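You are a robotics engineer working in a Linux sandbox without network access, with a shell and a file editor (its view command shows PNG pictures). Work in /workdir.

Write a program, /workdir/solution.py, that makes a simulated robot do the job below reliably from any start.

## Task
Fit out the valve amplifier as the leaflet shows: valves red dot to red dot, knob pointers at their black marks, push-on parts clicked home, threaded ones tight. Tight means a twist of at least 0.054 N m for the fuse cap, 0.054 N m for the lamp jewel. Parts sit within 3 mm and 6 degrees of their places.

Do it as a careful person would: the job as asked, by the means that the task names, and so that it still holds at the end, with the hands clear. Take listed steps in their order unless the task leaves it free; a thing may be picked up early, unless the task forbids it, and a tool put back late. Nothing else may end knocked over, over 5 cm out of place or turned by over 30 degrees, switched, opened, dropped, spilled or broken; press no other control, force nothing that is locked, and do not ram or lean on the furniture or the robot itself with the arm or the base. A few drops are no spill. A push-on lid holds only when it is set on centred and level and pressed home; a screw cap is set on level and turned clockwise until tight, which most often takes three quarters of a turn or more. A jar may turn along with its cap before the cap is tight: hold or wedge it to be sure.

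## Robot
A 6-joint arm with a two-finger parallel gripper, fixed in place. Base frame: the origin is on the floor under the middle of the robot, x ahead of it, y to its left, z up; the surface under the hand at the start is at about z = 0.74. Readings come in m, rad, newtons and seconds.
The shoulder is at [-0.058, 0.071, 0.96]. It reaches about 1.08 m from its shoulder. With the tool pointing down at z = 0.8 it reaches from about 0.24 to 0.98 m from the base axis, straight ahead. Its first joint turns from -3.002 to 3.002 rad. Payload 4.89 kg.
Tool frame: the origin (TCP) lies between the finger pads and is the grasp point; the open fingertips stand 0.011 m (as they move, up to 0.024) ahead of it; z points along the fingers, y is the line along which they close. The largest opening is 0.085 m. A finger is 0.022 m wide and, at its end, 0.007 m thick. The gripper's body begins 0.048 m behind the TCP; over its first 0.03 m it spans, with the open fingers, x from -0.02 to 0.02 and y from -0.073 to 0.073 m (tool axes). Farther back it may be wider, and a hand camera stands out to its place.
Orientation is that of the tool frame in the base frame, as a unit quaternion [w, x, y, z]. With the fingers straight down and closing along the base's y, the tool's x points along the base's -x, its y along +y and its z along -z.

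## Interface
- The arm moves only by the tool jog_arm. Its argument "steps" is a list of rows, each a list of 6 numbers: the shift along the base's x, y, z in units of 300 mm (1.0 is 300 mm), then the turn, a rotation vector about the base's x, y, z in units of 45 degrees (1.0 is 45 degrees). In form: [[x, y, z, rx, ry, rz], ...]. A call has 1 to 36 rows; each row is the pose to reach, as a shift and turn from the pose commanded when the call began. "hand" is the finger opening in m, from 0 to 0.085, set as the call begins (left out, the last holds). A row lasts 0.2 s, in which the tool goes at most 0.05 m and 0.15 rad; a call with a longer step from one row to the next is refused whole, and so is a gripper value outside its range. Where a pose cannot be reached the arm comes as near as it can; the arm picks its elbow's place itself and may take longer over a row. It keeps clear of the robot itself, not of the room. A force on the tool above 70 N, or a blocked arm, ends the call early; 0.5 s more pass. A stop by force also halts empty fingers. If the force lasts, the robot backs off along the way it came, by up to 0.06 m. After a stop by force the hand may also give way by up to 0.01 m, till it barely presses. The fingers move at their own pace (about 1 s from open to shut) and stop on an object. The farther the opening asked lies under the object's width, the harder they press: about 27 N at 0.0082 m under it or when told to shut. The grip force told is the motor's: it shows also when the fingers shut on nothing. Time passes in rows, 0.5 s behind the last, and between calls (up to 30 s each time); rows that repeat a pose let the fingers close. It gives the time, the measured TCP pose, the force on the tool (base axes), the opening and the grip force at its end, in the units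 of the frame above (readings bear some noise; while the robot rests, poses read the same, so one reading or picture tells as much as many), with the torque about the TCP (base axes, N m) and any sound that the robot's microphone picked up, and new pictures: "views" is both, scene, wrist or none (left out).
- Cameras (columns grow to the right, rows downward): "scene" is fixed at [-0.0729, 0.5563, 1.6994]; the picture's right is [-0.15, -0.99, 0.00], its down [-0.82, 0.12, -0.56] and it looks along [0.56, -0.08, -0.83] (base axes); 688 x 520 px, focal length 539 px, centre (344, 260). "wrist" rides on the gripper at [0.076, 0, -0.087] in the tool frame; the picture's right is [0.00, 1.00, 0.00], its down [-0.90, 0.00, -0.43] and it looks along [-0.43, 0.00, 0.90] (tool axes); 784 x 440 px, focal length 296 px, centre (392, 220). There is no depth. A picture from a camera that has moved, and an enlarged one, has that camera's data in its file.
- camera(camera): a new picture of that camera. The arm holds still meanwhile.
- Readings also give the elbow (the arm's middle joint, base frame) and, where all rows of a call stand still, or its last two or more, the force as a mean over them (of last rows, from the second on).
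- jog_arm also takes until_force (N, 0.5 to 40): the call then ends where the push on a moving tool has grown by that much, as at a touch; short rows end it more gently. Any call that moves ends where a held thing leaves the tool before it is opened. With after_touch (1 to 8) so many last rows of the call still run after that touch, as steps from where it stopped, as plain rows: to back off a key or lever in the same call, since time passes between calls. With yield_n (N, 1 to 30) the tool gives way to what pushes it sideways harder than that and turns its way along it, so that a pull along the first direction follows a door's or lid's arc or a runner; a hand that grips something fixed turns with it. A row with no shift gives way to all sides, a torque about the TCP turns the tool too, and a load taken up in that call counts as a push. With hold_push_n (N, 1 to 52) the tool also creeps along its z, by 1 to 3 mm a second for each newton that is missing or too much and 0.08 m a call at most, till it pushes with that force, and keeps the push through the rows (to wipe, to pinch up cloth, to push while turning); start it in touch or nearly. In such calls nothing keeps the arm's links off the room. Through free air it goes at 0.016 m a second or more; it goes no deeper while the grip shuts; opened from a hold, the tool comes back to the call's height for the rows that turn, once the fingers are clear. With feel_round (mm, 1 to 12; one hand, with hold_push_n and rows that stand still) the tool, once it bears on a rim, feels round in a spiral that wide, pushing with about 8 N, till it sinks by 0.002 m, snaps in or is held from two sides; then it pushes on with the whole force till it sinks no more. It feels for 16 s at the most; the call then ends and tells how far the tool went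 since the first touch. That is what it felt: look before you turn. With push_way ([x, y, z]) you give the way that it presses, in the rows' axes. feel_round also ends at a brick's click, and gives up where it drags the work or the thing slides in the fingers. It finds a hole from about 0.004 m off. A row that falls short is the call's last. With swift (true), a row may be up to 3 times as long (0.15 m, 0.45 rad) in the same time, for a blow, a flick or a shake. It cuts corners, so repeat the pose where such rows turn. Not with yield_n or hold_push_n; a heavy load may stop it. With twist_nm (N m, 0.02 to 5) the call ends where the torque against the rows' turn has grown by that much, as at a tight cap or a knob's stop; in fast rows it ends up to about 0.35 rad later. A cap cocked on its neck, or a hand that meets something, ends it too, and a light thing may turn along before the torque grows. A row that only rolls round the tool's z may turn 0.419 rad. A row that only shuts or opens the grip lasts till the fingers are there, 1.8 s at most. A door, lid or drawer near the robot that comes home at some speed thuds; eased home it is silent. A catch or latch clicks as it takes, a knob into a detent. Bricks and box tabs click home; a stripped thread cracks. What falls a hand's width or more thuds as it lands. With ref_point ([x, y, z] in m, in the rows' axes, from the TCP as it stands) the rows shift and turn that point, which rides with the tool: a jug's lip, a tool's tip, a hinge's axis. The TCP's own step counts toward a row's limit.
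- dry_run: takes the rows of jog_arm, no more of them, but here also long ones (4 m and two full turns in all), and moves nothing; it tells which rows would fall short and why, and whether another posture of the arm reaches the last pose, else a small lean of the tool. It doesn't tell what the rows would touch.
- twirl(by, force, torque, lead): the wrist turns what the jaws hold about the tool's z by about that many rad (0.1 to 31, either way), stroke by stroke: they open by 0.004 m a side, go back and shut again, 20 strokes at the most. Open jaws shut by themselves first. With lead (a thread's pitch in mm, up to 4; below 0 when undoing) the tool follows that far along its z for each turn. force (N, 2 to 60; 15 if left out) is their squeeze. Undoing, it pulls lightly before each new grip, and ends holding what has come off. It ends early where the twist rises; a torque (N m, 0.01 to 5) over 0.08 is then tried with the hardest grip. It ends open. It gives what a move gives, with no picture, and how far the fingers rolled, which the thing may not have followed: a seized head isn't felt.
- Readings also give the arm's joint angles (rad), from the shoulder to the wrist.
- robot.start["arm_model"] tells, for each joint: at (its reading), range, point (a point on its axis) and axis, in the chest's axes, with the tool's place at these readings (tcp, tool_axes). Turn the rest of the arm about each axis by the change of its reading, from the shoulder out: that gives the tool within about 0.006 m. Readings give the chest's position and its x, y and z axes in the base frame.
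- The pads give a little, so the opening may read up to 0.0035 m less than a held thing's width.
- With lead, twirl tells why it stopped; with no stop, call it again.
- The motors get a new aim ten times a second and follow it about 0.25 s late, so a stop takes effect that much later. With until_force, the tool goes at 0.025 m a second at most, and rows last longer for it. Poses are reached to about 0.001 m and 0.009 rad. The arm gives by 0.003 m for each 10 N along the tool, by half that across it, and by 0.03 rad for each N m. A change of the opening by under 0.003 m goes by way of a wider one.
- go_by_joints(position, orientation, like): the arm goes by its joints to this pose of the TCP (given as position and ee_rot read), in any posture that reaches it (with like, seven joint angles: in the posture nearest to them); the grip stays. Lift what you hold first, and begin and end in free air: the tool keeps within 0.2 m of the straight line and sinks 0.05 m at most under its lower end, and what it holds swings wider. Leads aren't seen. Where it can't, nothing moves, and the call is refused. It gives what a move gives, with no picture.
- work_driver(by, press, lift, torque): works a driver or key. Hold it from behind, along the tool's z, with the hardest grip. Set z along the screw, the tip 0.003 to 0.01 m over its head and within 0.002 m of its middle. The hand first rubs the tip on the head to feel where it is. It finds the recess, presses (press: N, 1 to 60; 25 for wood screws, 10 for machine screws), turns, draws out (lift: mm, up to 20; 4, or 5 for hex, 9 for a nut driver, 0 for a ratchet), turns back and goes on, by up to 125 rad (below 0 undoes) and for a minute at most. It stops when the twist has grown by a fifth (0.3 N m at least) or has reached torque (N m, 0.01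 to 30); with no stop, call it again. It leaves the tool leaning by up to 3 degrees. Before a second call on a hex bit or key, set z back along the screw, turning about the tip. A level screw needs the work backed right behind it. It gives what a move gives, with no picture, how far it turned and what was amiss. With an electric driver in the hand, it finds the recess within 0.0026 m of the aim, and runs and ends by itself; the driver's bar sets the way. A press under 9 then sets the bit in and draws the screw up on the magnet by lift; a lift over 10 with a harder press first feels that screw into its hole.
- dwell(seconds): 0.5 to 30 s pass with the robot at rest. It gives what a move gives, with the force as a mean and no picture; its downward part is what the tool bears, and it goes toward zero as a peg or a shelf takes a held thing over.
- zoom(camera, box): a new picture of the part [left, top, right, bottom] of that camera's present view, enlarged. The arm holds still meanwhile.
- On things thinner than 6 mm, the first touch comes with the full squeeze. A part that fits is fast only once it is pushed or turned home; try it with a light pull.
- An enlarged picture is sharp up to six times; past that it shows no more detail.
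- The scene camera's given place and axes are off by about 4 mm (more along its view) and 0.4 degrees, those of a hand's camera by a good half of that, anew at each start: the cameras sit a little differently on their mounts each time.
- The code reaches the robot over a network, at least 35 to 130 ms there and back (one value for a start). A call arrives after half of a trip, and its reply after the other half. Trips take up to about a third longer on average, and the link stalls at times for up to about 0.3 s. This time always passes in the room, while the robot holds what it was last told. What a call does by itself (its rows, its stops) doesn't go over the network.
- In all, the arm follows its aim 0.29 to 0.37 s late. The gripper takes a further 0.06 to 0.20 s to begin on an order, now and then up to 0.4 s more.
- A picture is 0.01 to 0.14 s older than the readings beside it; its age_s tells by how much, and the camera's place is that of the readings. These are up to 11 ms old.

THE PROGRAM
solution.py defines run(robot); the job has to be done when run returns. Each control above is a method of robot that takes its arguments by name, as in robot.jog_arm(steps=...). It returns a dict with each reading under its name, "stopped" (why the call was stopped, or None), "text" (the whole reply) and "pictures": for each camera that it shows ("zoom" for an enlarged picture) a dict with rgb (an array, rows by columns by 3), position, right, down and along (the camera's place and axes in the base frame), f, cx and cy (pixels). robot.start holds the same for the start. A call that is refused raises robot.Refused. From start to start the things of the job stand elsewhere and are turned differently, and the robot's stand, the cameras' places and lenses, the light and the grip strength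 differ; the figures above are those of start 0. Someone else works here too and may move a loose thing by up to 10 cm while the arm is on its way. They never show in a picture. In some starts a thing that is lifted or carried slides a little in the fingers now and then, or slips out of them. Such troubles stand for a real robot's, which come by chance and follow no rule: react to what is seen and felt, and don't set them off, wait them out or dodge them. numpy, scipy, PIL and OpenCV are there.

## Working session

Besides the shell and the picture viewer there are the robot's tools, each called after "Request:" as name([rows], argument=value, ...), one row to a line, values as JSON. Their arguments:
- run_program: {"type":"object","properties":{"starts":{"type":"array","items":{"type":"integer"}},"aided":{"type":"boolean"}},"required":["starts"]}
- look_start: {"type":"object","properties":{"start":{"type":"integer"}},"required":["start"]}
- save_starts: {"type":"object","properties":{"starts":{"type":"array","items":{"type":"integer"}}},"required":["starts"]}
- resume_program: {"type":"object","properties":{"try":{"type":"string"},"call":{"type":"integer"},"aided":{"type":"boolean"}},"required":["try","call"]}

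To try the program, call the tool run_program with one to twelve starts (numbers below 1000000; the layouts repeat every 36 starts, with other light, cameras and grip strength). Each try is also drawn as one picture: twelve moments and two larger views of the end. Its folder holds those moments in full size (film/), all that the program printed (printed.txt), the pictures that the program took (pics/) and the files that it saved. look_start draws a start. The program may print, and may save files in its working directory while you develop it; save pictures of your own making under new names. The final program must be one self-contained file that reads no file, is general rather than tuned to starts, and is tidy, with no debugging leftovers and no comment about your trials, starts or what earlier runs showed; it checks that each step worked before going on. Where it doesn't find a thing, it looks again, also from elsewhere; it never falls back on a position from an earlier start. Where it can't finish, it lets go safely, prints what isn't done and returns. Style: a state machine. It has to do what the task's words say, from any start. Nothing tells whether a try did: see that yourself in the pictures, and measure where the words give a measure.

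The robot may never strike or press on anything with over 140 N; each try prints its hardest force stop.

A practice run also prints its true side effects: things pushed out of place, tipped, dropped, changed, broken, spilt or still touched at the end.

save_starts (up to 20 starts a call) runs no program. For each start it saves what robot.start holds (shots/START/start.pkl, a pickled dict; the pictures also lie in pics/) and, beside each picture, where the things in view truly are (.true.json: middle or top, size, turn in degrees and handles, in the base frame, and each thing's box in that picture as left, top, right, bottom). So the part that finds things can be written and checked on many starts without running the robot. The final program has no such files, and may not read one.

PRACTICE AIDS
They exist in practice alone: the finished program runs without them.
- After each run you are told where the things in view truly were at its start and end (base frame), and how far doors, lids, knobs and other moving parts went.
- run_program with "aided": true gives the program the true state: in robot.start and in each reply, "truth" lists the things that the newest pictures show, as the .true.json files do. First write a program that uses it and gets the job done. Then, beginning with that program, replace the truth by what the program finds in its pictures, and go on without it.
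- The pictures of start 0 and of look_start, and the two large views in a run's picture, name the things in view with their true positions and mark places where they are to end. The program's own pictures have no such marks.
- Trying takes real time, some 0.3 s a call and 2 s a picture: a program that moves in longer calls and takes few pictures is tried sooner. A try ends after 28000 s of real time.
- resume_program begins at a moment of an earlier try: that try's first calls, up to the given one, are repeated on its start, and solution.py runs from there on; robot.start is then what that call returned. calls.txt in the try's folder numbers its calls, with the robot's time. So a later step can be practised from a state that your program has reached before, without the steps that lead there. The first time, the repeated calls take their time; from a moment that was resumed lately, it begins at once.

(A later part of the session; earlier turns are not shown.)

View /workdir/view/ov0.png

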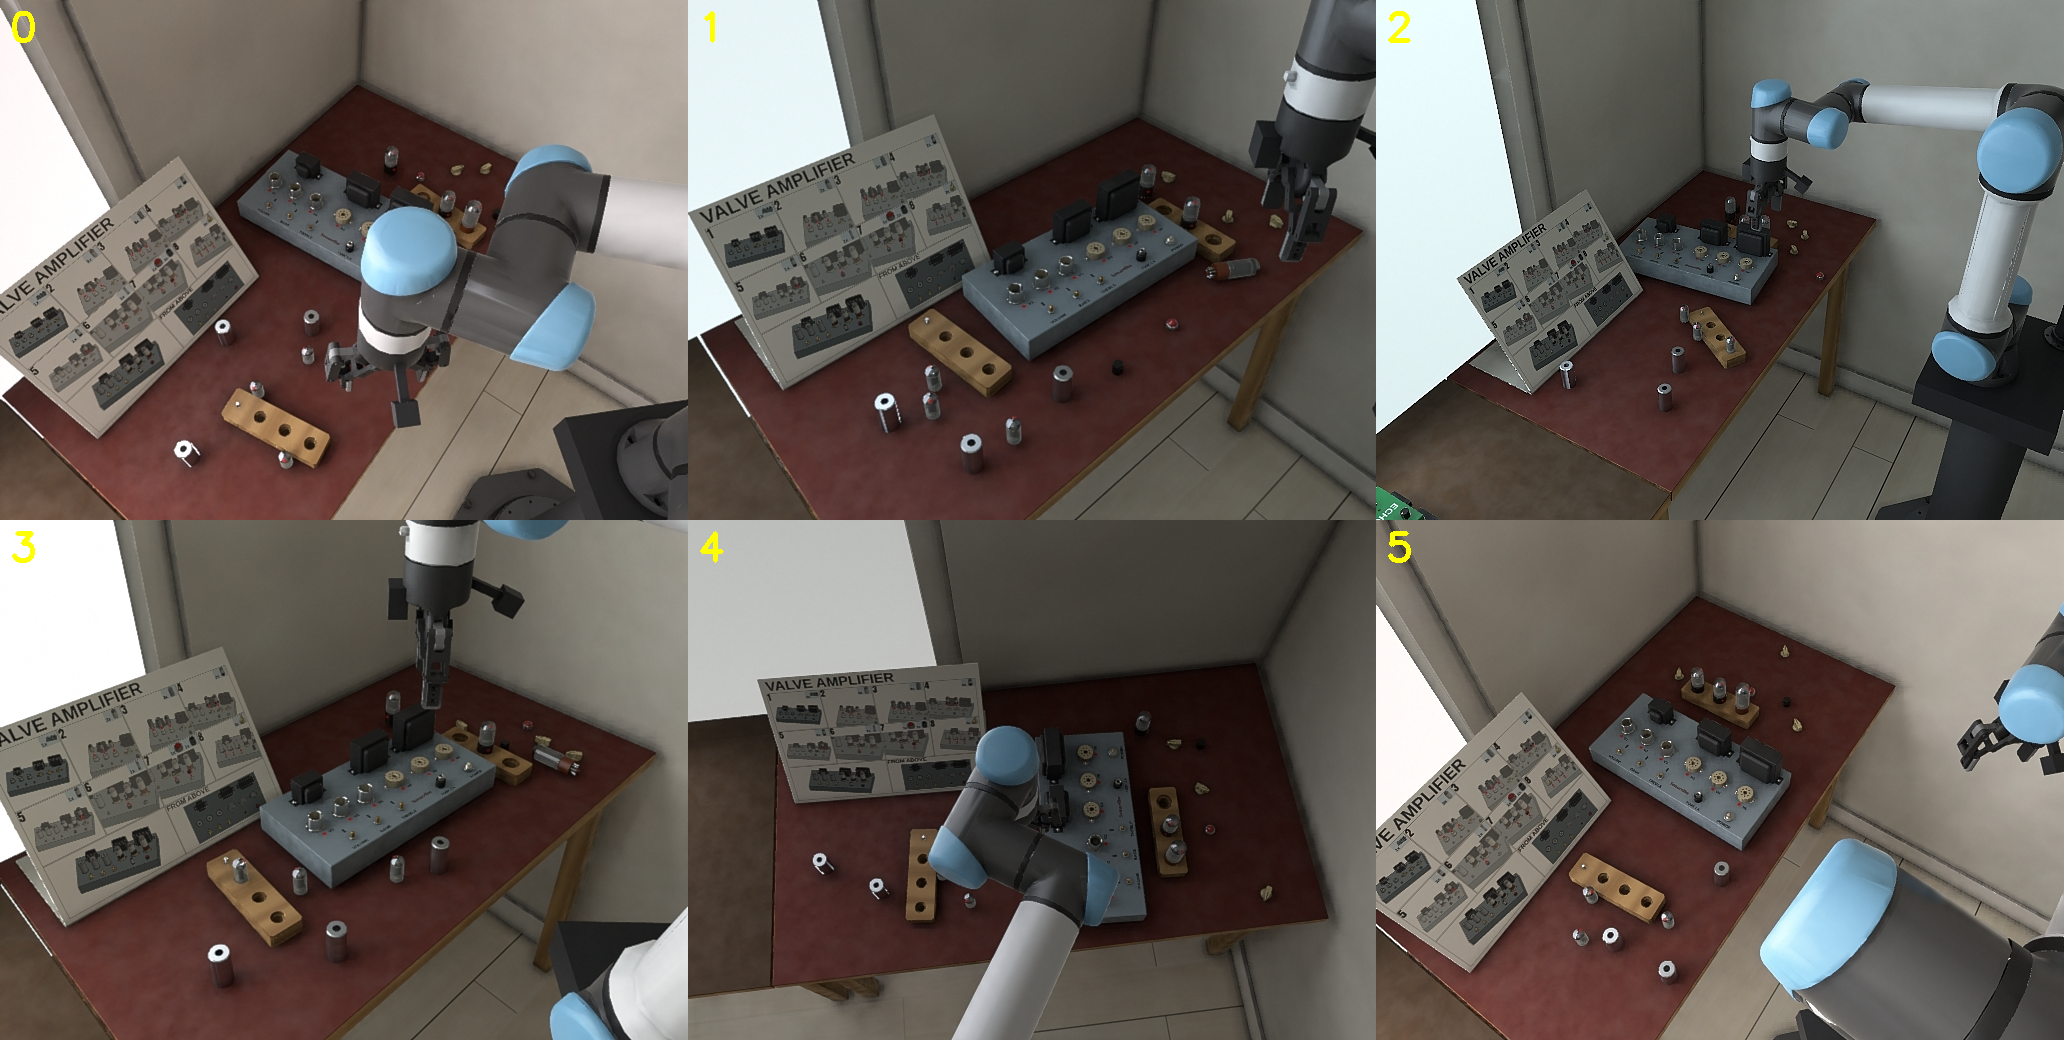

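View /workdir/view/ov1.png

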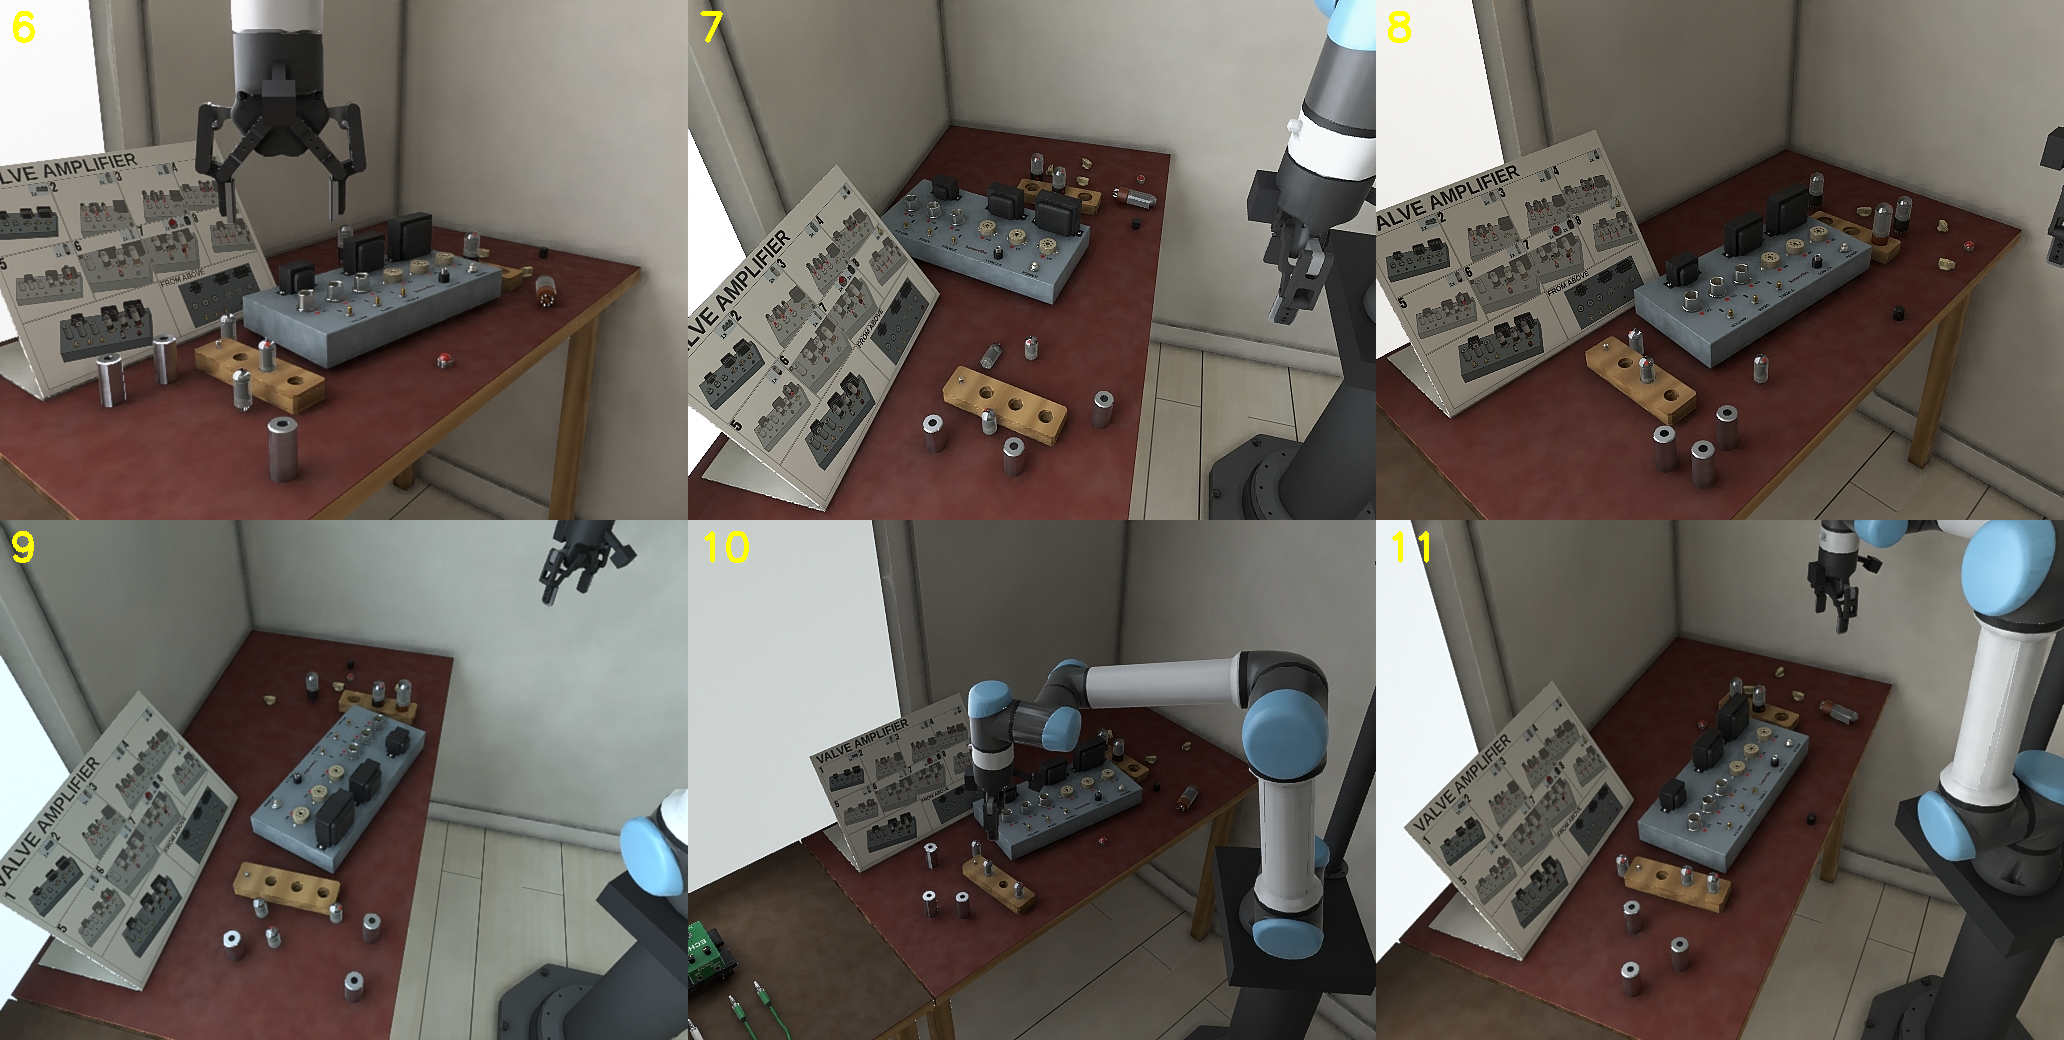

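```bash
cd /workdir; python3 - <<'E'
import cv2,numpy as np
a=[cv2.imread(f'view/ov{k}.png') for k in (2,3,4,5)]
im=np.vstack([np.hstack(a[:2]),np.hstack(a[2:])])
cv2.imwrite('view/ovrest.png',cv2.resize(im,None,fx=0.5,fy=0.5,interpolation=cv2.INTER_AREA))
E
cat shots/20/pics/000_scene.true.json | python3 -c "
import json,sys
for t in json.load(sys.stdin)['things']: print(t)"
cat > solution.py <<'E'
import numpy as np
def run(robot):
    r=robot.zoom(camera='scene',box=[60,130,310,300])
    for box in ([70,160,190,230],[170,150,300,225],[75,195,190,260],[170,195,300,260],[85,225,200,290],[190,215,305,285]):
        r=robot.zoom(camera='scene',box=box)
    print(r['text'])
    print(r.keys(), {k:v for k,v in r['pictures']['zoom'].items() if k!='rgb'}, r['pictures']['zoom']['rgb'].shape)
    r=robot.zoom(camera='wrist',box=[300,100,500,300])
    print(r.keys(), {k:v for k,v in r['pictures']['zoom'].items() if k!='rgb'}, r['pictures']['zoom']['rgb'].shape)
    r=robot.zoom(camera='wrist',box=[0,0,784,440])
    print(r.keys(), {k:v for k,v in r['pictures']['zoom'].items() if k!='rgb'}, r['pictures']['zoom']['rgb'].shape)
    r=robot.zoom(camera='wrist',box=[300,100,360,160])
    print(r.keys(), {k:v for k,v in r['pictures']['zoom'].items() if k!='rgb'}, r['pictures']['zoom']['rgb'].shape)
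    print([a for a in dir(robot) if not a.startswith('_')])
E
```

```text
{'name': 'amplifier chassis', 'centre': [0.272, -0.375, 0.805], 'size': [0.4, 0.19, 0.13], 'yaw': -113.0, 'tilt': 0, 'foot_top_z': [0.74, 0.87], 'box': [322, 182, 471, 381]}
{'name': 'small valve', 'centre': [0.489, -0.137, 0.766], 'size': [0.021, 0.021, 0.052], 'yaw': 93.0, 'tilt': 0, 'foot_top_z': [0.74, 0.792], 'box': [284, 380, 300, 408]}
{'name': 'valve shield', 'centre': [0.573, -0.103, 0.769], 'size': [0.029, 0.029, 0.058], 'yaw': 99.0, 'tilt': 0, 'foot_top_z': [0.74, 0.798], 'box': [221, 396, 246, 437]}
{'name': 'small valve', 'centre': [0.477, -0.206, 0.779], 'size': [0.021, 0.021, 0.052], 'yaw': -175.0, 'tilt': 0, 'foot_top_z': [0.753, 0.805], 'box': [291, 339, 305, 364]}
{'name': 'valve shield', 'centre': [0.49, -0.022, 0.769], 'size': [0.029, 0.029, 0.058], 'yaw': 82.0, 'tilt': 0, 'foot_top_z': [0.74, 0.798], 'box': [281, 441, 305, 484]}
{'name': 'small valve', 'centre': [0.542, -0.197, 0.766], 'size': [0.021, 0.021, 0.052], 'yaw': -76.0, 'tilt': 0, 'foot_top_z': [0.74, 0.792], 'box': [250, 353, 266, 380]}
{'name': 'valve shield', 'centre': [0.401, -0.102, 0.769], 'size': [0.029, 0.029, 0.058], 'yaw': -67.0, 'tilt': 0, 'foot_top_z': [0.74, 0.798], 'box': [343, 387, 363, 428]}
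{'name': 'output valve', 'centre': [0.182, -0.7, 0.788], 'size': [0.032, 0.032, 0.084], 'yaw': -158.0, 'tilt': 0, 'foot_top_z': [0.746, 0.83], 'box': [410, 166, 425, 196]}
{'name': 'output valve', 'centre': [0.231, -0.738, 0.788], 'size': [0.032, 0.032, 0.084], 'yaw': -83.0, 'tilt': 0, 'foot_top_z': [0.746, 0.83], 'box': [387, 160, 401, 186]}
{'name': 'rectifier valve', 'centre': [-0.008, -0.561, 0.756], 'size': [0.032, 0.032, 0.102], 'yaw': -137.0, 'tilt': 90, 'foot_top_z': [0.74, 0.772], 'box': [493, 211, 538, 238]}
{'name': 'pointer knob', 'centre': [-0.008, -0.685, 0.748], 'size': [0.022, 0.03, 0.015], 'yaw': 27.0, 'tilt': 0, 'foot_top_z': [0.74, 0.755], 'box': [490, 192, 501, 202]}
{'name': 'pointer knob', 'centre': [0.071, -0.76, 0.748], 'size': [0.022, 0.03, 0.015], 'yaw': -176.0, 'tilt': 0, 'foot_top_z': [0.74, 0.755], 'box': [451, 178, 460, 189]}
{'name': 'pointer knob', 'centre': [-0.035, -0.63, 0.748], 'size': [0.022, 0.03, 0.015], 'yaw': -63.0, 'tilt': 0, 'foot_top_z': [0.74, 0.755], 'box': [510, 204, 521, 215]}
{'name': 'fuse cap', 'centre': [0.456, -0.632, 0.751], 'size': [0.018, 0.018, 0.022], 'yaw': 164.0, 'tilt': 0, 'foot_top_z': [0.74, 0.762], 'box': [298, 214, 306, 225]}
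{'name': 'leaflet', 'centre': [0.677, -0.391, 0.873], 'size': [0.42, 0.193, 0.265], 'yaw': -140.0, 'tilt': 0, 'foot_top_z': [0.74, 1.005], 'box': [7, 129, 306, 395]}
{'name': 'valve holder', 'centre': [0.491, -0.22, 0.753], 'size': [0.056, 0.19, 0.026], 'yaw': -135.0, 'tilt': 0, 'foot_top_z': [0.74, 0.766], 'box': [239, 319, 344, 403]}
```

View /workdir/view/ovrest.png

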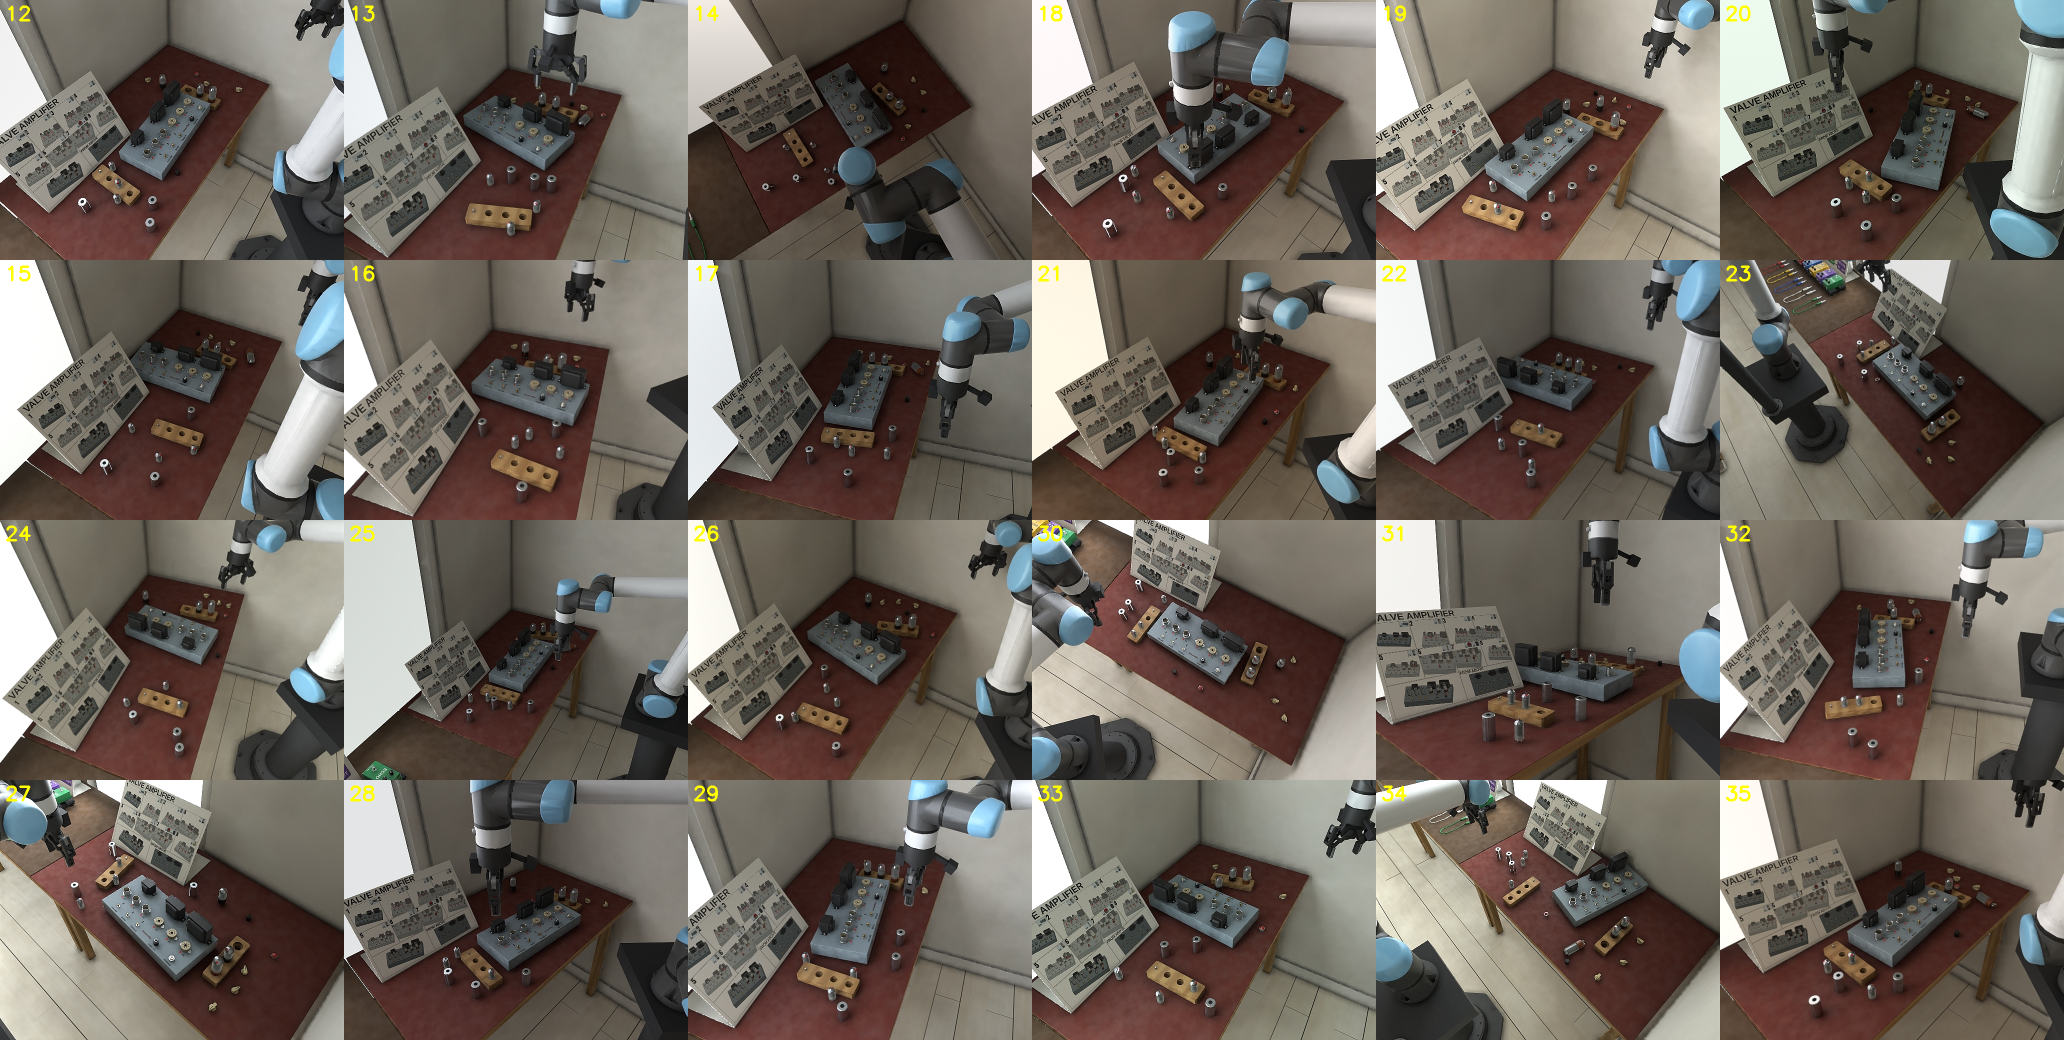

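Request:
run_program(starts=[4], aided=true)

```text
start 4: the program ran to its end; ended at 1 s after 10 calls; force stops 0; side effects: none; picture: runs/005_start4/film.png
truly, at the start (base frame, m): amplifier chassis middle [0.679, -0.321, 0.805], turned -3.0 degrees; small valve middle [0.551, -0.065, 0.766], turned -131.0 degrees; valve shield middle [0.632, -0.145, 0.769], turned -89.0 degrees; small valve middle [0.615, -0.013, 0.766], turned -176.0 degrees; valve shield middle [0.596, 0.114, 0.769], turned -60.0 degrees; small valve middle [0.73, -0.048, 0.766], turned 22.0 degrees; valve shield middle [0.662, 0.225, 0.769], turned 156.0 degrees; output valve middle [0.652, -0.488, 0.788], turned -123.0 degrees; output valve middle [0.894, -0.476, 0.782], turned 24.0 degrees; rectifier valve middle [0.59, -0.484, 0.797], turned -78.0 degrees; pointer knob middle [0.498, -0.665, 0.748], turned 59.0 degrees; pointer knob middle [0.741, -0.584, 0.748], turned 143.0 degrees; pointer knob middle [0.856, -0.544, 0.748], turned -7.0 degrees; fuse cap middle [0.845, -0.602, 0.751], turned 14.0 degrees; lamp jewel middle [0.647, -0.581, 0.749], turned -151.0 degrees; valve holder middle [0.619, 0.026, 0.753], turned -96.0 degrees
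truly, at the end (base frame, m): amplifier chassis middle [0.679, -0.321, 0.805], turned -3.0 degrees; small valve middle [0.551, -0.065, 0.766], turned -131.0 degrees; valve shield middle [0.632, -0.145, 0.769], turned -89.0 degrees; small valve middle [0.615, -0.013, 0.766], turned -176.0 degrees; valve shield middle [0.596, 0.114, 0.769], turned -60.0 degrees; small valve middle [0.73, -0.048, 0.766], turned 22.0 degrees; valve shield middle [0.662, 0.225, 0.769], turned 156.0 degrees; output valve middle [0.652, -0.488, 0.788], turned -123.0 degrees; output valve middle [0.894, -0.476, 0.782], turned 24.0 degrees; rectifier valve middle [0.59, -0.484, 0.797], turned -78.0 degrees; pointer knob middle [0.498, -0.665, 0.748], turned 59.0 degrees; pointer knob middle [0.741, -0.584, 0.748], turned 143.0 degrees; pointer knob middle [0.856, -0.544, 0.748], turned -7.0 degrees; fuse cap middle [0.845, -0.602, 0.751], turned 14.0 degrees; lamp jewel middle [0.647, -0.581, 0.749], turned -151.0 degrees; valve holder middle [0.619, 0.026, 0.753], turned -96.0 degrees
5.98 times; it has an f, cx and cy of its own
dict_keys(['stopped', 'text', '5.98 times; it has an f, cx and cy of its own', 'truth', 'pictures']) {'position': array([ 0.1969, -0.1485,  2.1734]), 'right': array([-0.1234, -0.9924,  0.    ]), 'down': array([-0.9119,  0.1134, -0.3944]), 'along': array([ 0.3914, -0.0487, -0.9189]), 'f': 4273.6, 'cx': 921.3, 'cy': 319.8, 'age_s': 0.039} (520, 688, 3)
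dict_keys(['stopped', 'text', '2.20 times; it has an f, cx and cy of its own', 'truth', 'pictures']) {'position': array([ 0.4932, -0.1626,  1.1908]), 'right': array([-1.3e-03,  1.0e+00,  9.0e-04]), 'down': array([9.026e-01, 8.000e-04, 4.304e-01]), 'along': array([ 0.4304,  0.0014, -0.9026]), 'f': 651.3, 'cx': 374.4, 'cy': 264.0, 'age_s': 0.02} (440, 784, 3)
dict_keys(['stopped', 'text', '1.00 times; it has an f, cx and cy of its own', 'truth', 'pictures']) {'position': array([ 0.4932, -0.1626,  1.1909]), 'right': array([-1.3e-03,  1.0e+00,  8.0e-04]), 'down': array([9.026e-01, 8.000e-04, 4.304e-01]), 'along': array([ 0.4304,  0.0013, -0.9026]), 'f': 296.1, 'cx': 392.0, 'cy': 220.0, 'age_s': 0.02} (440, 784, 3)
dict_keys(['stopped', 'text', '7.33 times; it has an f, cx and cy of its own', 'truth', 'pictures']) {'position': array([ 0.4932, -0.1626,  1.1909]), 'right': array([-1.3e-03,  1.0e+00,  8.0e-04]), 'down': array([9.026e-01, 8.000e-04, 4.305e-01]), 'along': array([ 0.4305,  0.0013, -0.9026]), 'f': 2171.2, 'cx': 846.7, 'cy': 880.0, 'age_s': 0.044} (440, 784, 3)
['Refused', 'start']
```

```bash
cd /workdir; ls runs/005_start4 runs/005_start4/pics; cat runs/005_start4/calls.txt; head -c 1500 runs/005_start4/printed.txt; python3 - <<'E'
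import cv2,numpy as np,glob
f=sorted(glob.glob('runs/005_start4/pics/*zoom*.png'))
print(f)
a=[cv2.imread(x) for x in f[1:7]]
cv2.imwrite('view/a.png',np.vstack([np.hstack(a[0:2]),np.hstack(a[2:4]),np.hstack(a[4:6])]))
E
```

```text
runs/005_start4:
calls.txt
film
film.png
pics
printed.txt
solution.py

runs/005_start4/pics:
000_scene.json
000_scene.png
000_wrist.json
000_wrist.png
001_zoom.json
001_zoom.png
002_zoom.json
002_zoom.png
003_zoom.json
003_zoom.png
004_zoom.json
004_zoom.png
005_zoom.json
005_zoom.png
006_zoom.json
006_zoom.png
007_zoom.json
007_zoom.png
008_zoom.json
008_zoom.png
009_zoom.json
009_zoom.png
010_zoom.json
010_zoom.png
1 0.1 s zoom
2 0.2 s zoom
3 0.3 s zoom
4 0.4 s zoom
5 0.5 s zoom
6 0.5 s zoom
7 0.6 s zoom
8 0.7 s zoom
9 0.8 s zoom
10 0.9 s zoom
5.98 times; it has an f, cx and cy of its own
dict_keys(['stopped', 'text', '5.98 times; it has an f, cx and cy of its own', 'truth', 'pictures']) {'position': array([ 0.1969, -0.1485,  2.1734]), 'right': array([-0.1234, -0.9924,  0.    ]), 'down': array([-0.9119,  0.1134, -0.3944]), 'along': array([ 0.3914, -0.0487, -0.9189]), 'f': 4273.6, 'cx': 921.3, 'cy': 319.8, 'age_s': 0.039} (520, 688, 3)
dict_keys(['stopped', 'text', '2.20 times; it has an f, cx and cy of its own', 'truth', 'pictures']) {'position': array([ 0.4932, -0.1626,  1.1908]), 'right': array([-1.3e-03,  1.0e+00,  9.0e-04]), 'down': array([9.026e-01, 8.000e-04, 4.304e-01]), 'along': array([ 0.4304,  0.0014, -0.9026]), 'f': 651.3, 'cx': 374.4, 'cy': 264.0, 'age_s': 0.02} (440, 784, 3)
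dict_keys(['stopped', 'text', '1.00 times; it has an f, cx and cy of its own', 'truth', 'pictures']) {'position': array([ 0.4932, -0.1626,  1.1909]), 'right': array([-1.3e-03,  1.0e+00,  8.0e-04]), 'down': array([9.026e-01, 8.000e-04, 4.304e-01]), 'along': array([ 0.4304,  0.0013, -0.9026]), 'f': 296.1, 'cx': 392.0, 'cy': 220.0, 'age_s': 0.02} (440, 784, 3)
dict_keys(['stopped', 'text', '7.33 times; it has an f, cx and cy of its own', 'truth', 'pictures']) {'position': array([ 0.4932, -0.1626,  1.1909]), 'right': array([-1.3e-03,  1.0e+00,  8.0e-04]), 'down': array([9.026e-01, 8.000e-04, 4.305e-01]), 'along': array([ 0.4305,  0.0013, -0.9026]), 'f': 2171.2, 'cx': 846.7, 'cy': 880.0, 'age_s': 0.044} (440, 784, 3)
['Refused', 'start'['runs/005_start4/pics/001_zoom.png', 'runs/005_start4/pics/002_zoom.png', 'runs/005_start4/pics/003_zoom.png', 'runs/005_start4/pics/004_zoom.png', 'runs/005_start4/pics/005_zoom.png', 'runs/005_start4/pics/006_zoom.png', 'runs/005_start4/pics/007_zoom.png', 'runs/005_start4/pics/008_zoom.png', 'runs/005_start4/pics/009_zoom.png', 'runs/005_start4/pics/010_zoom.png']
```

View /workdir/view/a.png

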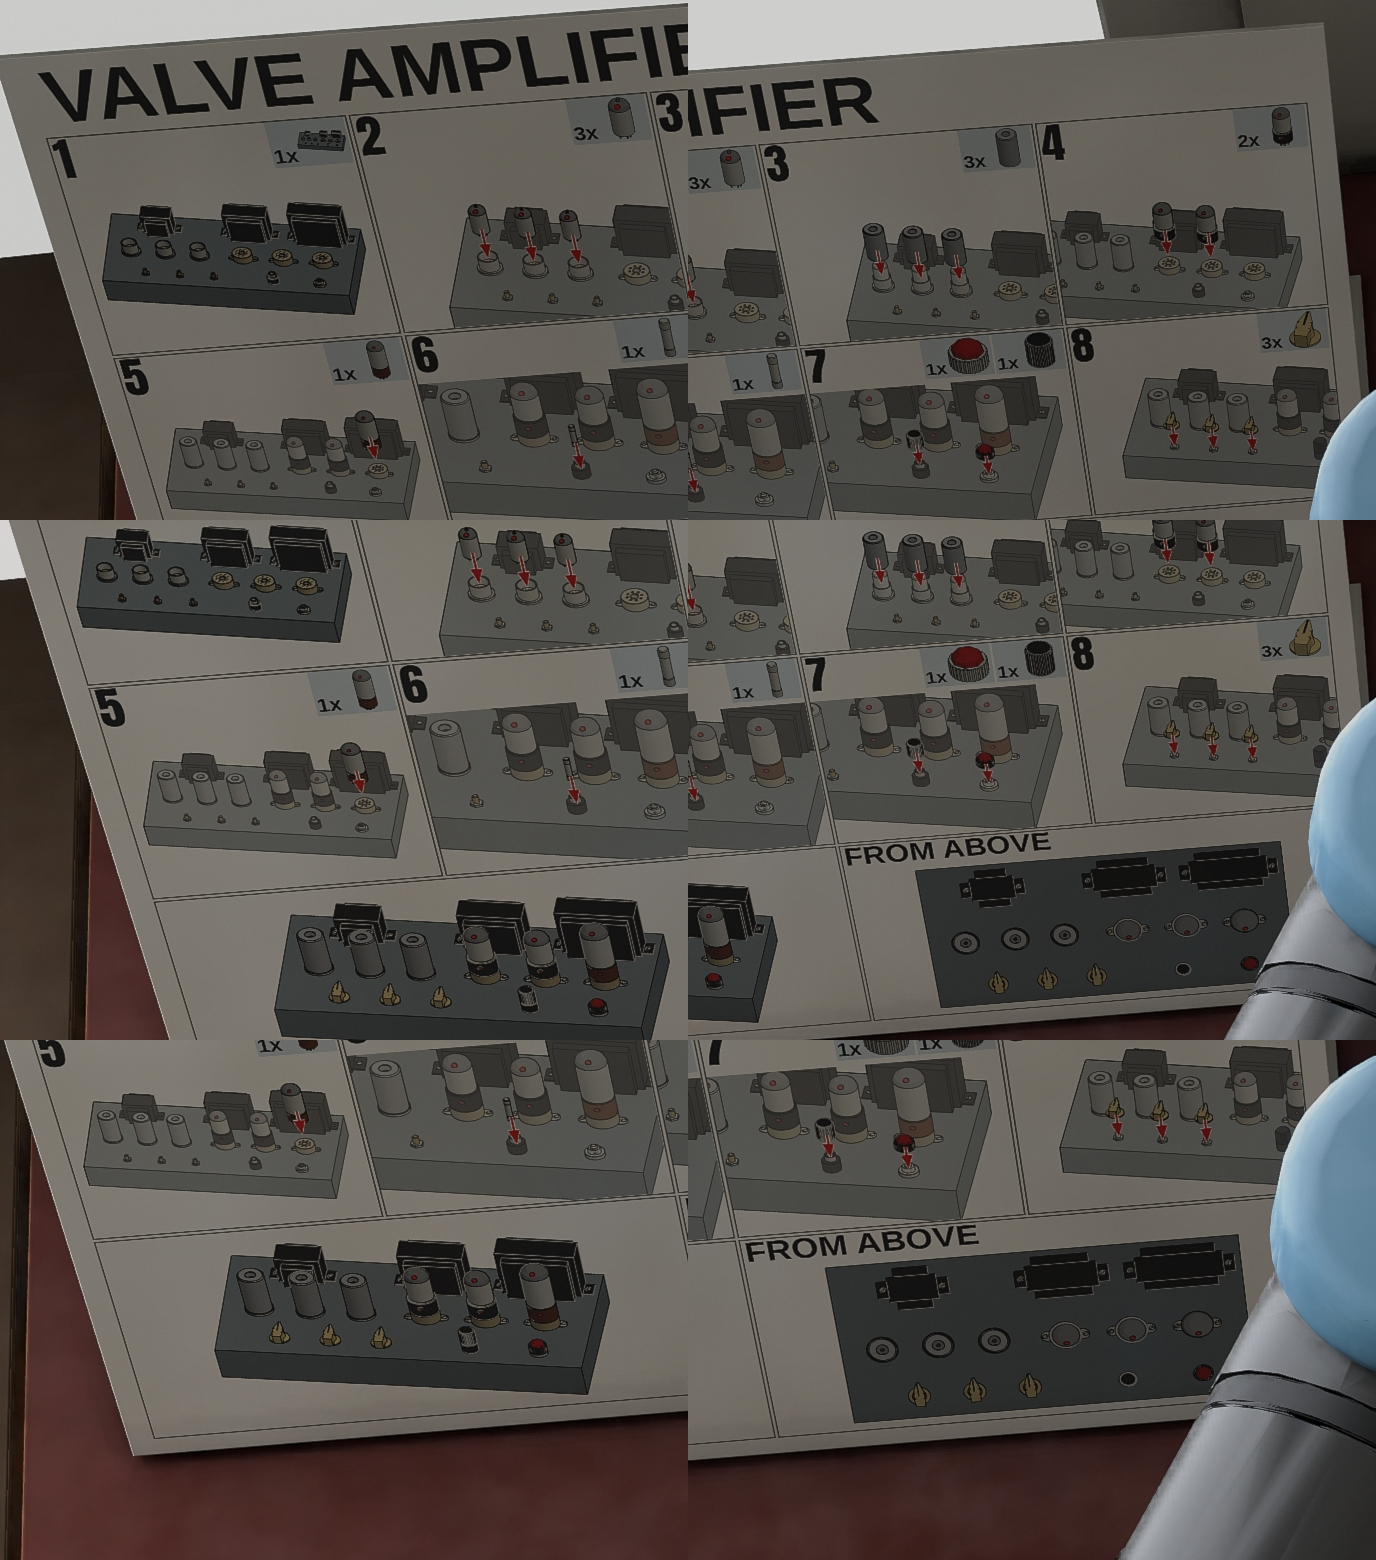

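```bash
cd /workdir
cat > dev/base0.py <<'E'
import numpy as np, pickle, time
from scipy.spatial.transform import Rotation as Rot
R0=np.diag([-1.,1,-1])
def rz(a): return Rot.from_rotvec([0,0,a]).as_matrix()
def q2R(q): return Rot.from_quat([q[1],q[2],q[3],q[0]]).as_matrix()
class Arm:
    def __init__(s,robot):
        s.r=robot; s.take(robot.start)
    def take(s,r):
        s.last=r
        s.p=np.array(r['position']); s.R=q2R(r['ee_rot']); s.q=np.array(r['joint angles'])
        return r
    def yaw(s):
        M=s.R@R0.T
        y=np.arctan2(M[1,0]-M[0,1],M[0,0]+M[1,1])
        ref=s.q[0]-s.q[-1]
        return ref+(y-ref+np.pi)%(2*np.pi)-np.pi
    def go(s,p,R=None,step=0.045,turn=0.14,**kw):
        R=s.R if R is None else R
        d=np.array(p)-s.p; w=Rot.from_matrix(R@s.R.T).as_rotvec()
        n=int(max(1,np.ceil(np.linalg.norm(d)/step),np.ceil(np.linalg.norm(w)/turn)))
        assert n<=36
        rows=[list(d*k/n/0.3)+list(w*k/n/(np.pi/4)) for k in range(1,n+1)]
        kw.setdefault('views','none')
        return s.take(s.r.jog_arm(steps=[[float(x) for x in r] for r in rows],**kw))
    def zoom_at(s,pt,half,cam=None):
        c=s.p+s.R@np.array([0.076,0,-0.087])
        v=s.R.T@(np.array(pt)-c)
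        x=v[1]; y=v@[-0.9031,0,-0.4295]; z=v@[-0.4295,0,0.9031]
        u=392+296*x/z; w=220+296*y/z; h=296*half/z
        box=[int(max(0,u-h)),int(max(0,w-h)),int(min(784,u+h)),int(min(440,w+h))]
        return s.r.zoom(camera='wrist',box=box)
E
cat dev/base0.py > solution.py; cat >> solution.py <<'E'
def run(robot):
    a=Arm(robot)
    T=robot.start['truth']
    print(type(T), T if not isinstance(T,list) else T[0])
    things=T['things'] if isinstance(T,dict) else T
    ch=[t for t in things if t['name']=='amplifier chassis'][0]
    c=np.array(ch['centre']); yaw=np.radians(ch['yaw'])
    ex=rz(yaw)[:,0]; ey=rz(yaw)[:,1]
    R=rz(yaw+np.pi/2)@R0
    log=[]
    def over(pt,h,R):
        p=np.array(pt)+[0,0,h]-R@np.array([0.076,0,-0.087])
        t=time.time(); r=a.go(p,R); print('go',np.round(a.p-p,4),r['stopped'],r['time'],time.time()-t)
    a.go([c[0],c[1],1.1],R,hand=0.085)
    print(a.last['text'])
    top=np.array([c[0],c[1],0.79])
    over(top-ey*0.05,0.33,R)
    t=time.time(); robot.camera(camera='wrist'); print('pic',time.time()-t)
    for x in (-0.13,-0.04,0.05,0.14):
        over(top+ex*x-ey*0.05,0.21,R)
        t=time.time(); a.zoom_at(top+ex*x-ey*0.035,0.05); print('zoom',time.time()-t)
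    for t in things:
        if t['name'] in('amplifier chassis','leaflet'): continue
        c=np.array(t['centre'])
        a.go([a.p[0],a.p[1],0.98]); 
        R=rz(np.arctan2(c[1],c[0]))@R0
        a.go([c[0],c[1],0.98],R)
        a.go([c[0],c[1],t['foot_top_z'][1]+0.05],R)
        a.zoom_at(c,max(t['size'])*0.6+0.005)
        print(t)
E
```

```text
(no output)
```

Request:
run_program(starts=[10], aided=true)

```text
start 10: the program ran to its end; ended at 86 s after 71 calls; force stops 0; side effects: none; picture: runs/006_start10/film.png
truly, at the start (base frame, m): amplifier chassis middle [0.541, -0.374, 0.805], turned -143.0 degrees; glass fuse middle [0.725, -0.143, 0.76], turned -129.0 degrees; small valve middle [0.611, -0.053, 0.779], turned -104.0 degrees; valve shield middle [0.834, -0.16, 0.769], turned 38.0 degrees; small valve middle [0.69, -0.115, 0.779], turned 14.0 degrees; valve shield middle [0.732, -0.011, 0.769], turned -128.0 degrees; small valve middle [0.73, -0.191, 0.766], turned -26.0 degrees; valve shield middle [0.806, -0.009, 0.769], turned -131.0 degrees; output valve middle [0.387, -0.587, 0.788], turned -164.0 degrees; output valve middle [0.432, -0.63, 0.788], turned -89.0 degrees; rectifier valve middle [0.206, -0.434, 0.756], turned -27.0 degrees; pointer knob middle [0.292, -0.614, 0.748], turned -81.0 degrees; pointer knob middle [0.187, -0.684, 0.748], turned -49.0 degrees; pointer knob middle [0.409, -0.726, 0.748], turned 0.0 degrees; fuse cap middle [0.282, -0.486, 0.751], turned 44.0 degrees; lamp jewel middle [0.423, -0.265, 0.749], turned 147.0 degrees
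truly, at the end (base frame, m): amplifier chassis middle [0.541, -0.374, 0.805], turned -143.0 degrees; small valve middle [0.611, -0.053, 0.779], turned -104.0 degrees; valve shield middle [0.834, -0.16, 0.769], turned 38.0 degrees; small valve middle [0.69, -0.115, 0.779], turned 14.0 degrees; valve shield middle [0.732, -0.011, 0.769], turned -128.0 degrees; small valve middle [0.73, -0.191, 0.766], turned -26.0 degrees; valve shield middle [0.806, -0.009, 0.769], turned -131.0 degrees; rectifier valve middle [0.206, -0.434, 0.756], turned -27.0 degrees; lamp jewel middle [0.423, -0.265, 0.749], turned 147.0 degrees; valve holder middle [0.666, -0.097, 0.753], turned -129.0 degrees
7351074219
pic 2.0560362339019775
go [ 0.0014 -0.0007  0.    ] None 5.5 2.155747652053833
zoom 1.8051331043243408
go [-0.0004  0.0017 -0.0007] None 6.9 1.3204803466796875
zoom 1.2988982200622559
go [ 0.0003  0.0004 -0.0006] None 8.3 1.3218553066253662
zoom 1.3235626220703125
go [0.0002 0.0004 0.0007] None 10.1 1.7824902534484863
zoom 1.353337287902832
{'name': 'glass fuse', 'centre': [0.725, -0.143, 0.76], 'size': [0.006, 0.006, 0.032], 'yaw': -129.0, 'tilt': 0, 'foot_top_z': [0.744, 0.776]}
{'name': 'small valve', 'centre': [0.611, -0.053, 0.779], 'size': [0.021, 0.021, 0.052], 'yaw': -104.0, 'tilt': 0, 'foot_top_z': [0.753, 0.805]}
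{'name': 'valve shield', 'centre': [0.834, -0.16, 0.769], 'size': [0.029, 0.029, 0.058], 'yaw': 38.0, 'tilt': 0, 'foot_top_z': [0.74, 0.798]}
{'name': 'small valve', 'centre': [0.69, -0.115, 0.779], 'size': [0.021, 0.021, 0.052], 'yaw': 14.0, 'tilt': 0, 'foot_top_z': [0.753, 0.805]}
{'name': 'valve shield', 'centre': [0.732, -0.011, 0.769], 'size': [0.029, 0.029, 0.058], 'yaw': -128.0, 'tilt': 0, 'foot_top_z': [0.74, 0.798]}
{'name': 'small valve', 'centre': [0.73, -0.191, 0.766], 'size': [0.021, 0.021, 0.052], 'yaw': -26.0, 'tilt': 0, 'foot_top_z': [0.74, 0.792]}
{'name': 'valve shield', 'centre': [0.806, -0.009, 0.769], 'size': [0.029, 0.029, 0.058], 'yaw': -131.0, 'tilt': 0, 'foot_top_z': [0.74, 0.798]}
{'name': 'output valve', 'centre': [0.387, -0.587, 0.788], 'size': [0.032, 0.032, 0.084], 'yaw': -164.0, 'tilt': 0, 'foot_top_z': [0.746, 0.83]}
{'name': 'output valve', 'centre': [0.432, -0.63, 0.788], 'size': [0.032, 0.032, 0.084], 'yaw': -89.0, 'tilt': 0, 'foot_top_z': [0.746, 0.83]}
{'name': 'rectifier valve', 'centre': [0.206, -0.434, 0.756], 'size': [0.032, 0.032, 0.102], 'yaw': -27.0, 'tilt': 90, 'foot_top_z': [0.74, 0.772]}
{'name': 'pointer knob', 'centre': [0.292, -0.614, 0.748], 'size': [0.022, 0.03, 0.015], 'yaw': -81.0, 'tilt': 0, 'foot_top_z': [0.74, 0.755]}
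{'name': 'pointer knob', 'centre': [0.187, -0.684, 0.748], 'size': [0.022, 0.03, 0.015], 'yaw': -49.0, 'tilt': 0, 'foot_top_z': [0.74, 0.755]}
{'name': 'pointer knob', 'centre': [0.409, -0.726, 0.748], 'size': [0.022, 0.03, 0.015], 'yaw': 0.0, 'tilt': 0, 'foot_top_z': [0.74, 0.755]}
{'name': 'fuse cap', 'centre': [0.282, -0.486, 0.751], 'size': [0.018, 0.018, 0.022], 'yaw': 44.0, 'tilt': 0, 'foot_top_z': [0.74, 0.762]}
{'name': 'lamp jewel', 'centre': [0.423, -0.265, 0.749], 'size': [0.02, 0.02, 0.017], 'yaw': 147.0, 'tilt': 0, 'foot_top_z': [0.74, 0.757]}
```

```bash
cd /workdir; head -22 runs/006_start10/printed.txt | cut -c1-250; cat > dev/mont.py <<'E'
import cv2,numpy as np,sys
# usage: mont.py out cols scale crop(0/1) files...
out,cols,sc,crop=sys.argv[1],int(sys.argv[2]),float(sys.argv[3]),int(sys.argv[4])
ims=[]
for f in sys.argv[5:]:
    im=cv2.imread(f)
    if crop:
        h,w=im.shape[:2]; im=im[:,(w-h)//2:(w+h)//2]
    im=cv2.resize(im,None,fx=sc,fy=sc,interpolation=cv2.INTER_AREA)
    cv2.putText(im,f.split('/')[-1][:14],(3,12),0,0.4,(0,255,255),1)
    ims.append(im)
H=max(i.shape[0] for i in ims);W=max(i.shape[1] for i in ims)
rows=(len(ims)+cols-1)//cols
M=np.zeros((rows*H,cols*W,3),np.uint8)
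for k,i in enumerate(ims): M[k//cols*H:k//cols*H+i.shape[0],k%cols*W:k%cols*W+i.shape[1]]=i
cv2.imwrite(out,M)
E
P=runs/006_start10/pics; python3 dev/mont.py view/a.png 2 1 0 $P/001_wrist.png $P/00[2-5]_zoom.png;  python3 dev/mont.py view/b.png 5 0.8 1 $P/00[6-9]_zoom.png $P/01*_zoom.png $P/02*_zoom.png
```

```text
<class 'list'> {'name': 'amplifier chassis', 'centre': [0.541, -0.374, 0.805], 'size': [0.4, 0.19, 0.13], 'yaw': -143.0, 'tilt': 0, 'foot_top_z': [0.74, 0.87]}
time: 2.7
position: [0.5395, -0.3748, 1.1009]
ee_rot: [0.001, 0.447, 0.895, 0.002]
force: [0.0, 0.3, 0.4]
ft_torque: [0.02, 0.02, 0.0]
grip_width: 0.0853
gripper_force: 0.1
joint angles: [-0.887, 0.244, 0.0, 1.401, 1.646, 1.566, 0.04]
elbow: [0.1304, -0.0739, 1.3695]
joints allow a turn about the tool's z of: [2.967, -2.967]
chest position: [0.0, -0.0001, 0.96]
chest axes: [[1.0, -0.0001, 0.0], [0.0001, 1.0, 0.0], [0.0, 0.0, 1.0]]
go [ 0.0003  0.0002 -0.0007] None 3.8 1.2513847351074219
pic 2.0560362339019775
go [ 0.0014 -0.0007  0.    ] None 5.5 2.155747652053833
zoom 1.8051331043243408
go [-0.0004  0.0017 -0.0007] None 6.9 1.3204803466796875
zoom 1.2988982200622559
go [ 0.0003  0.0004 -0.0006] None 8.3 1.3218553066253662
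zoom 1.3235626220703125
go [0.0002 0.0004 0.0007] None 10.1 1.7824902534484863[ WARN:0@0.020] global loadsave.cpp:275 findDecoder imread_('runs/006_start10/pics/001_wrist.png'): can't open/read file: check file path/integrity
Traceback (most recent call last):
  File "/workdir/dev/mont.py", line 9, in <module>
    im=cv2.resize(im,None,fx=sc,fy=sc,interpolation=cv2.INTER_AREA)
cv2.error: OpenCV(4.12.0) /io/opencv/modules/imgproc/src/resize.cpp:4208: error: (-215:Assertion failed) !ssize.empty() in function 'resize'
```

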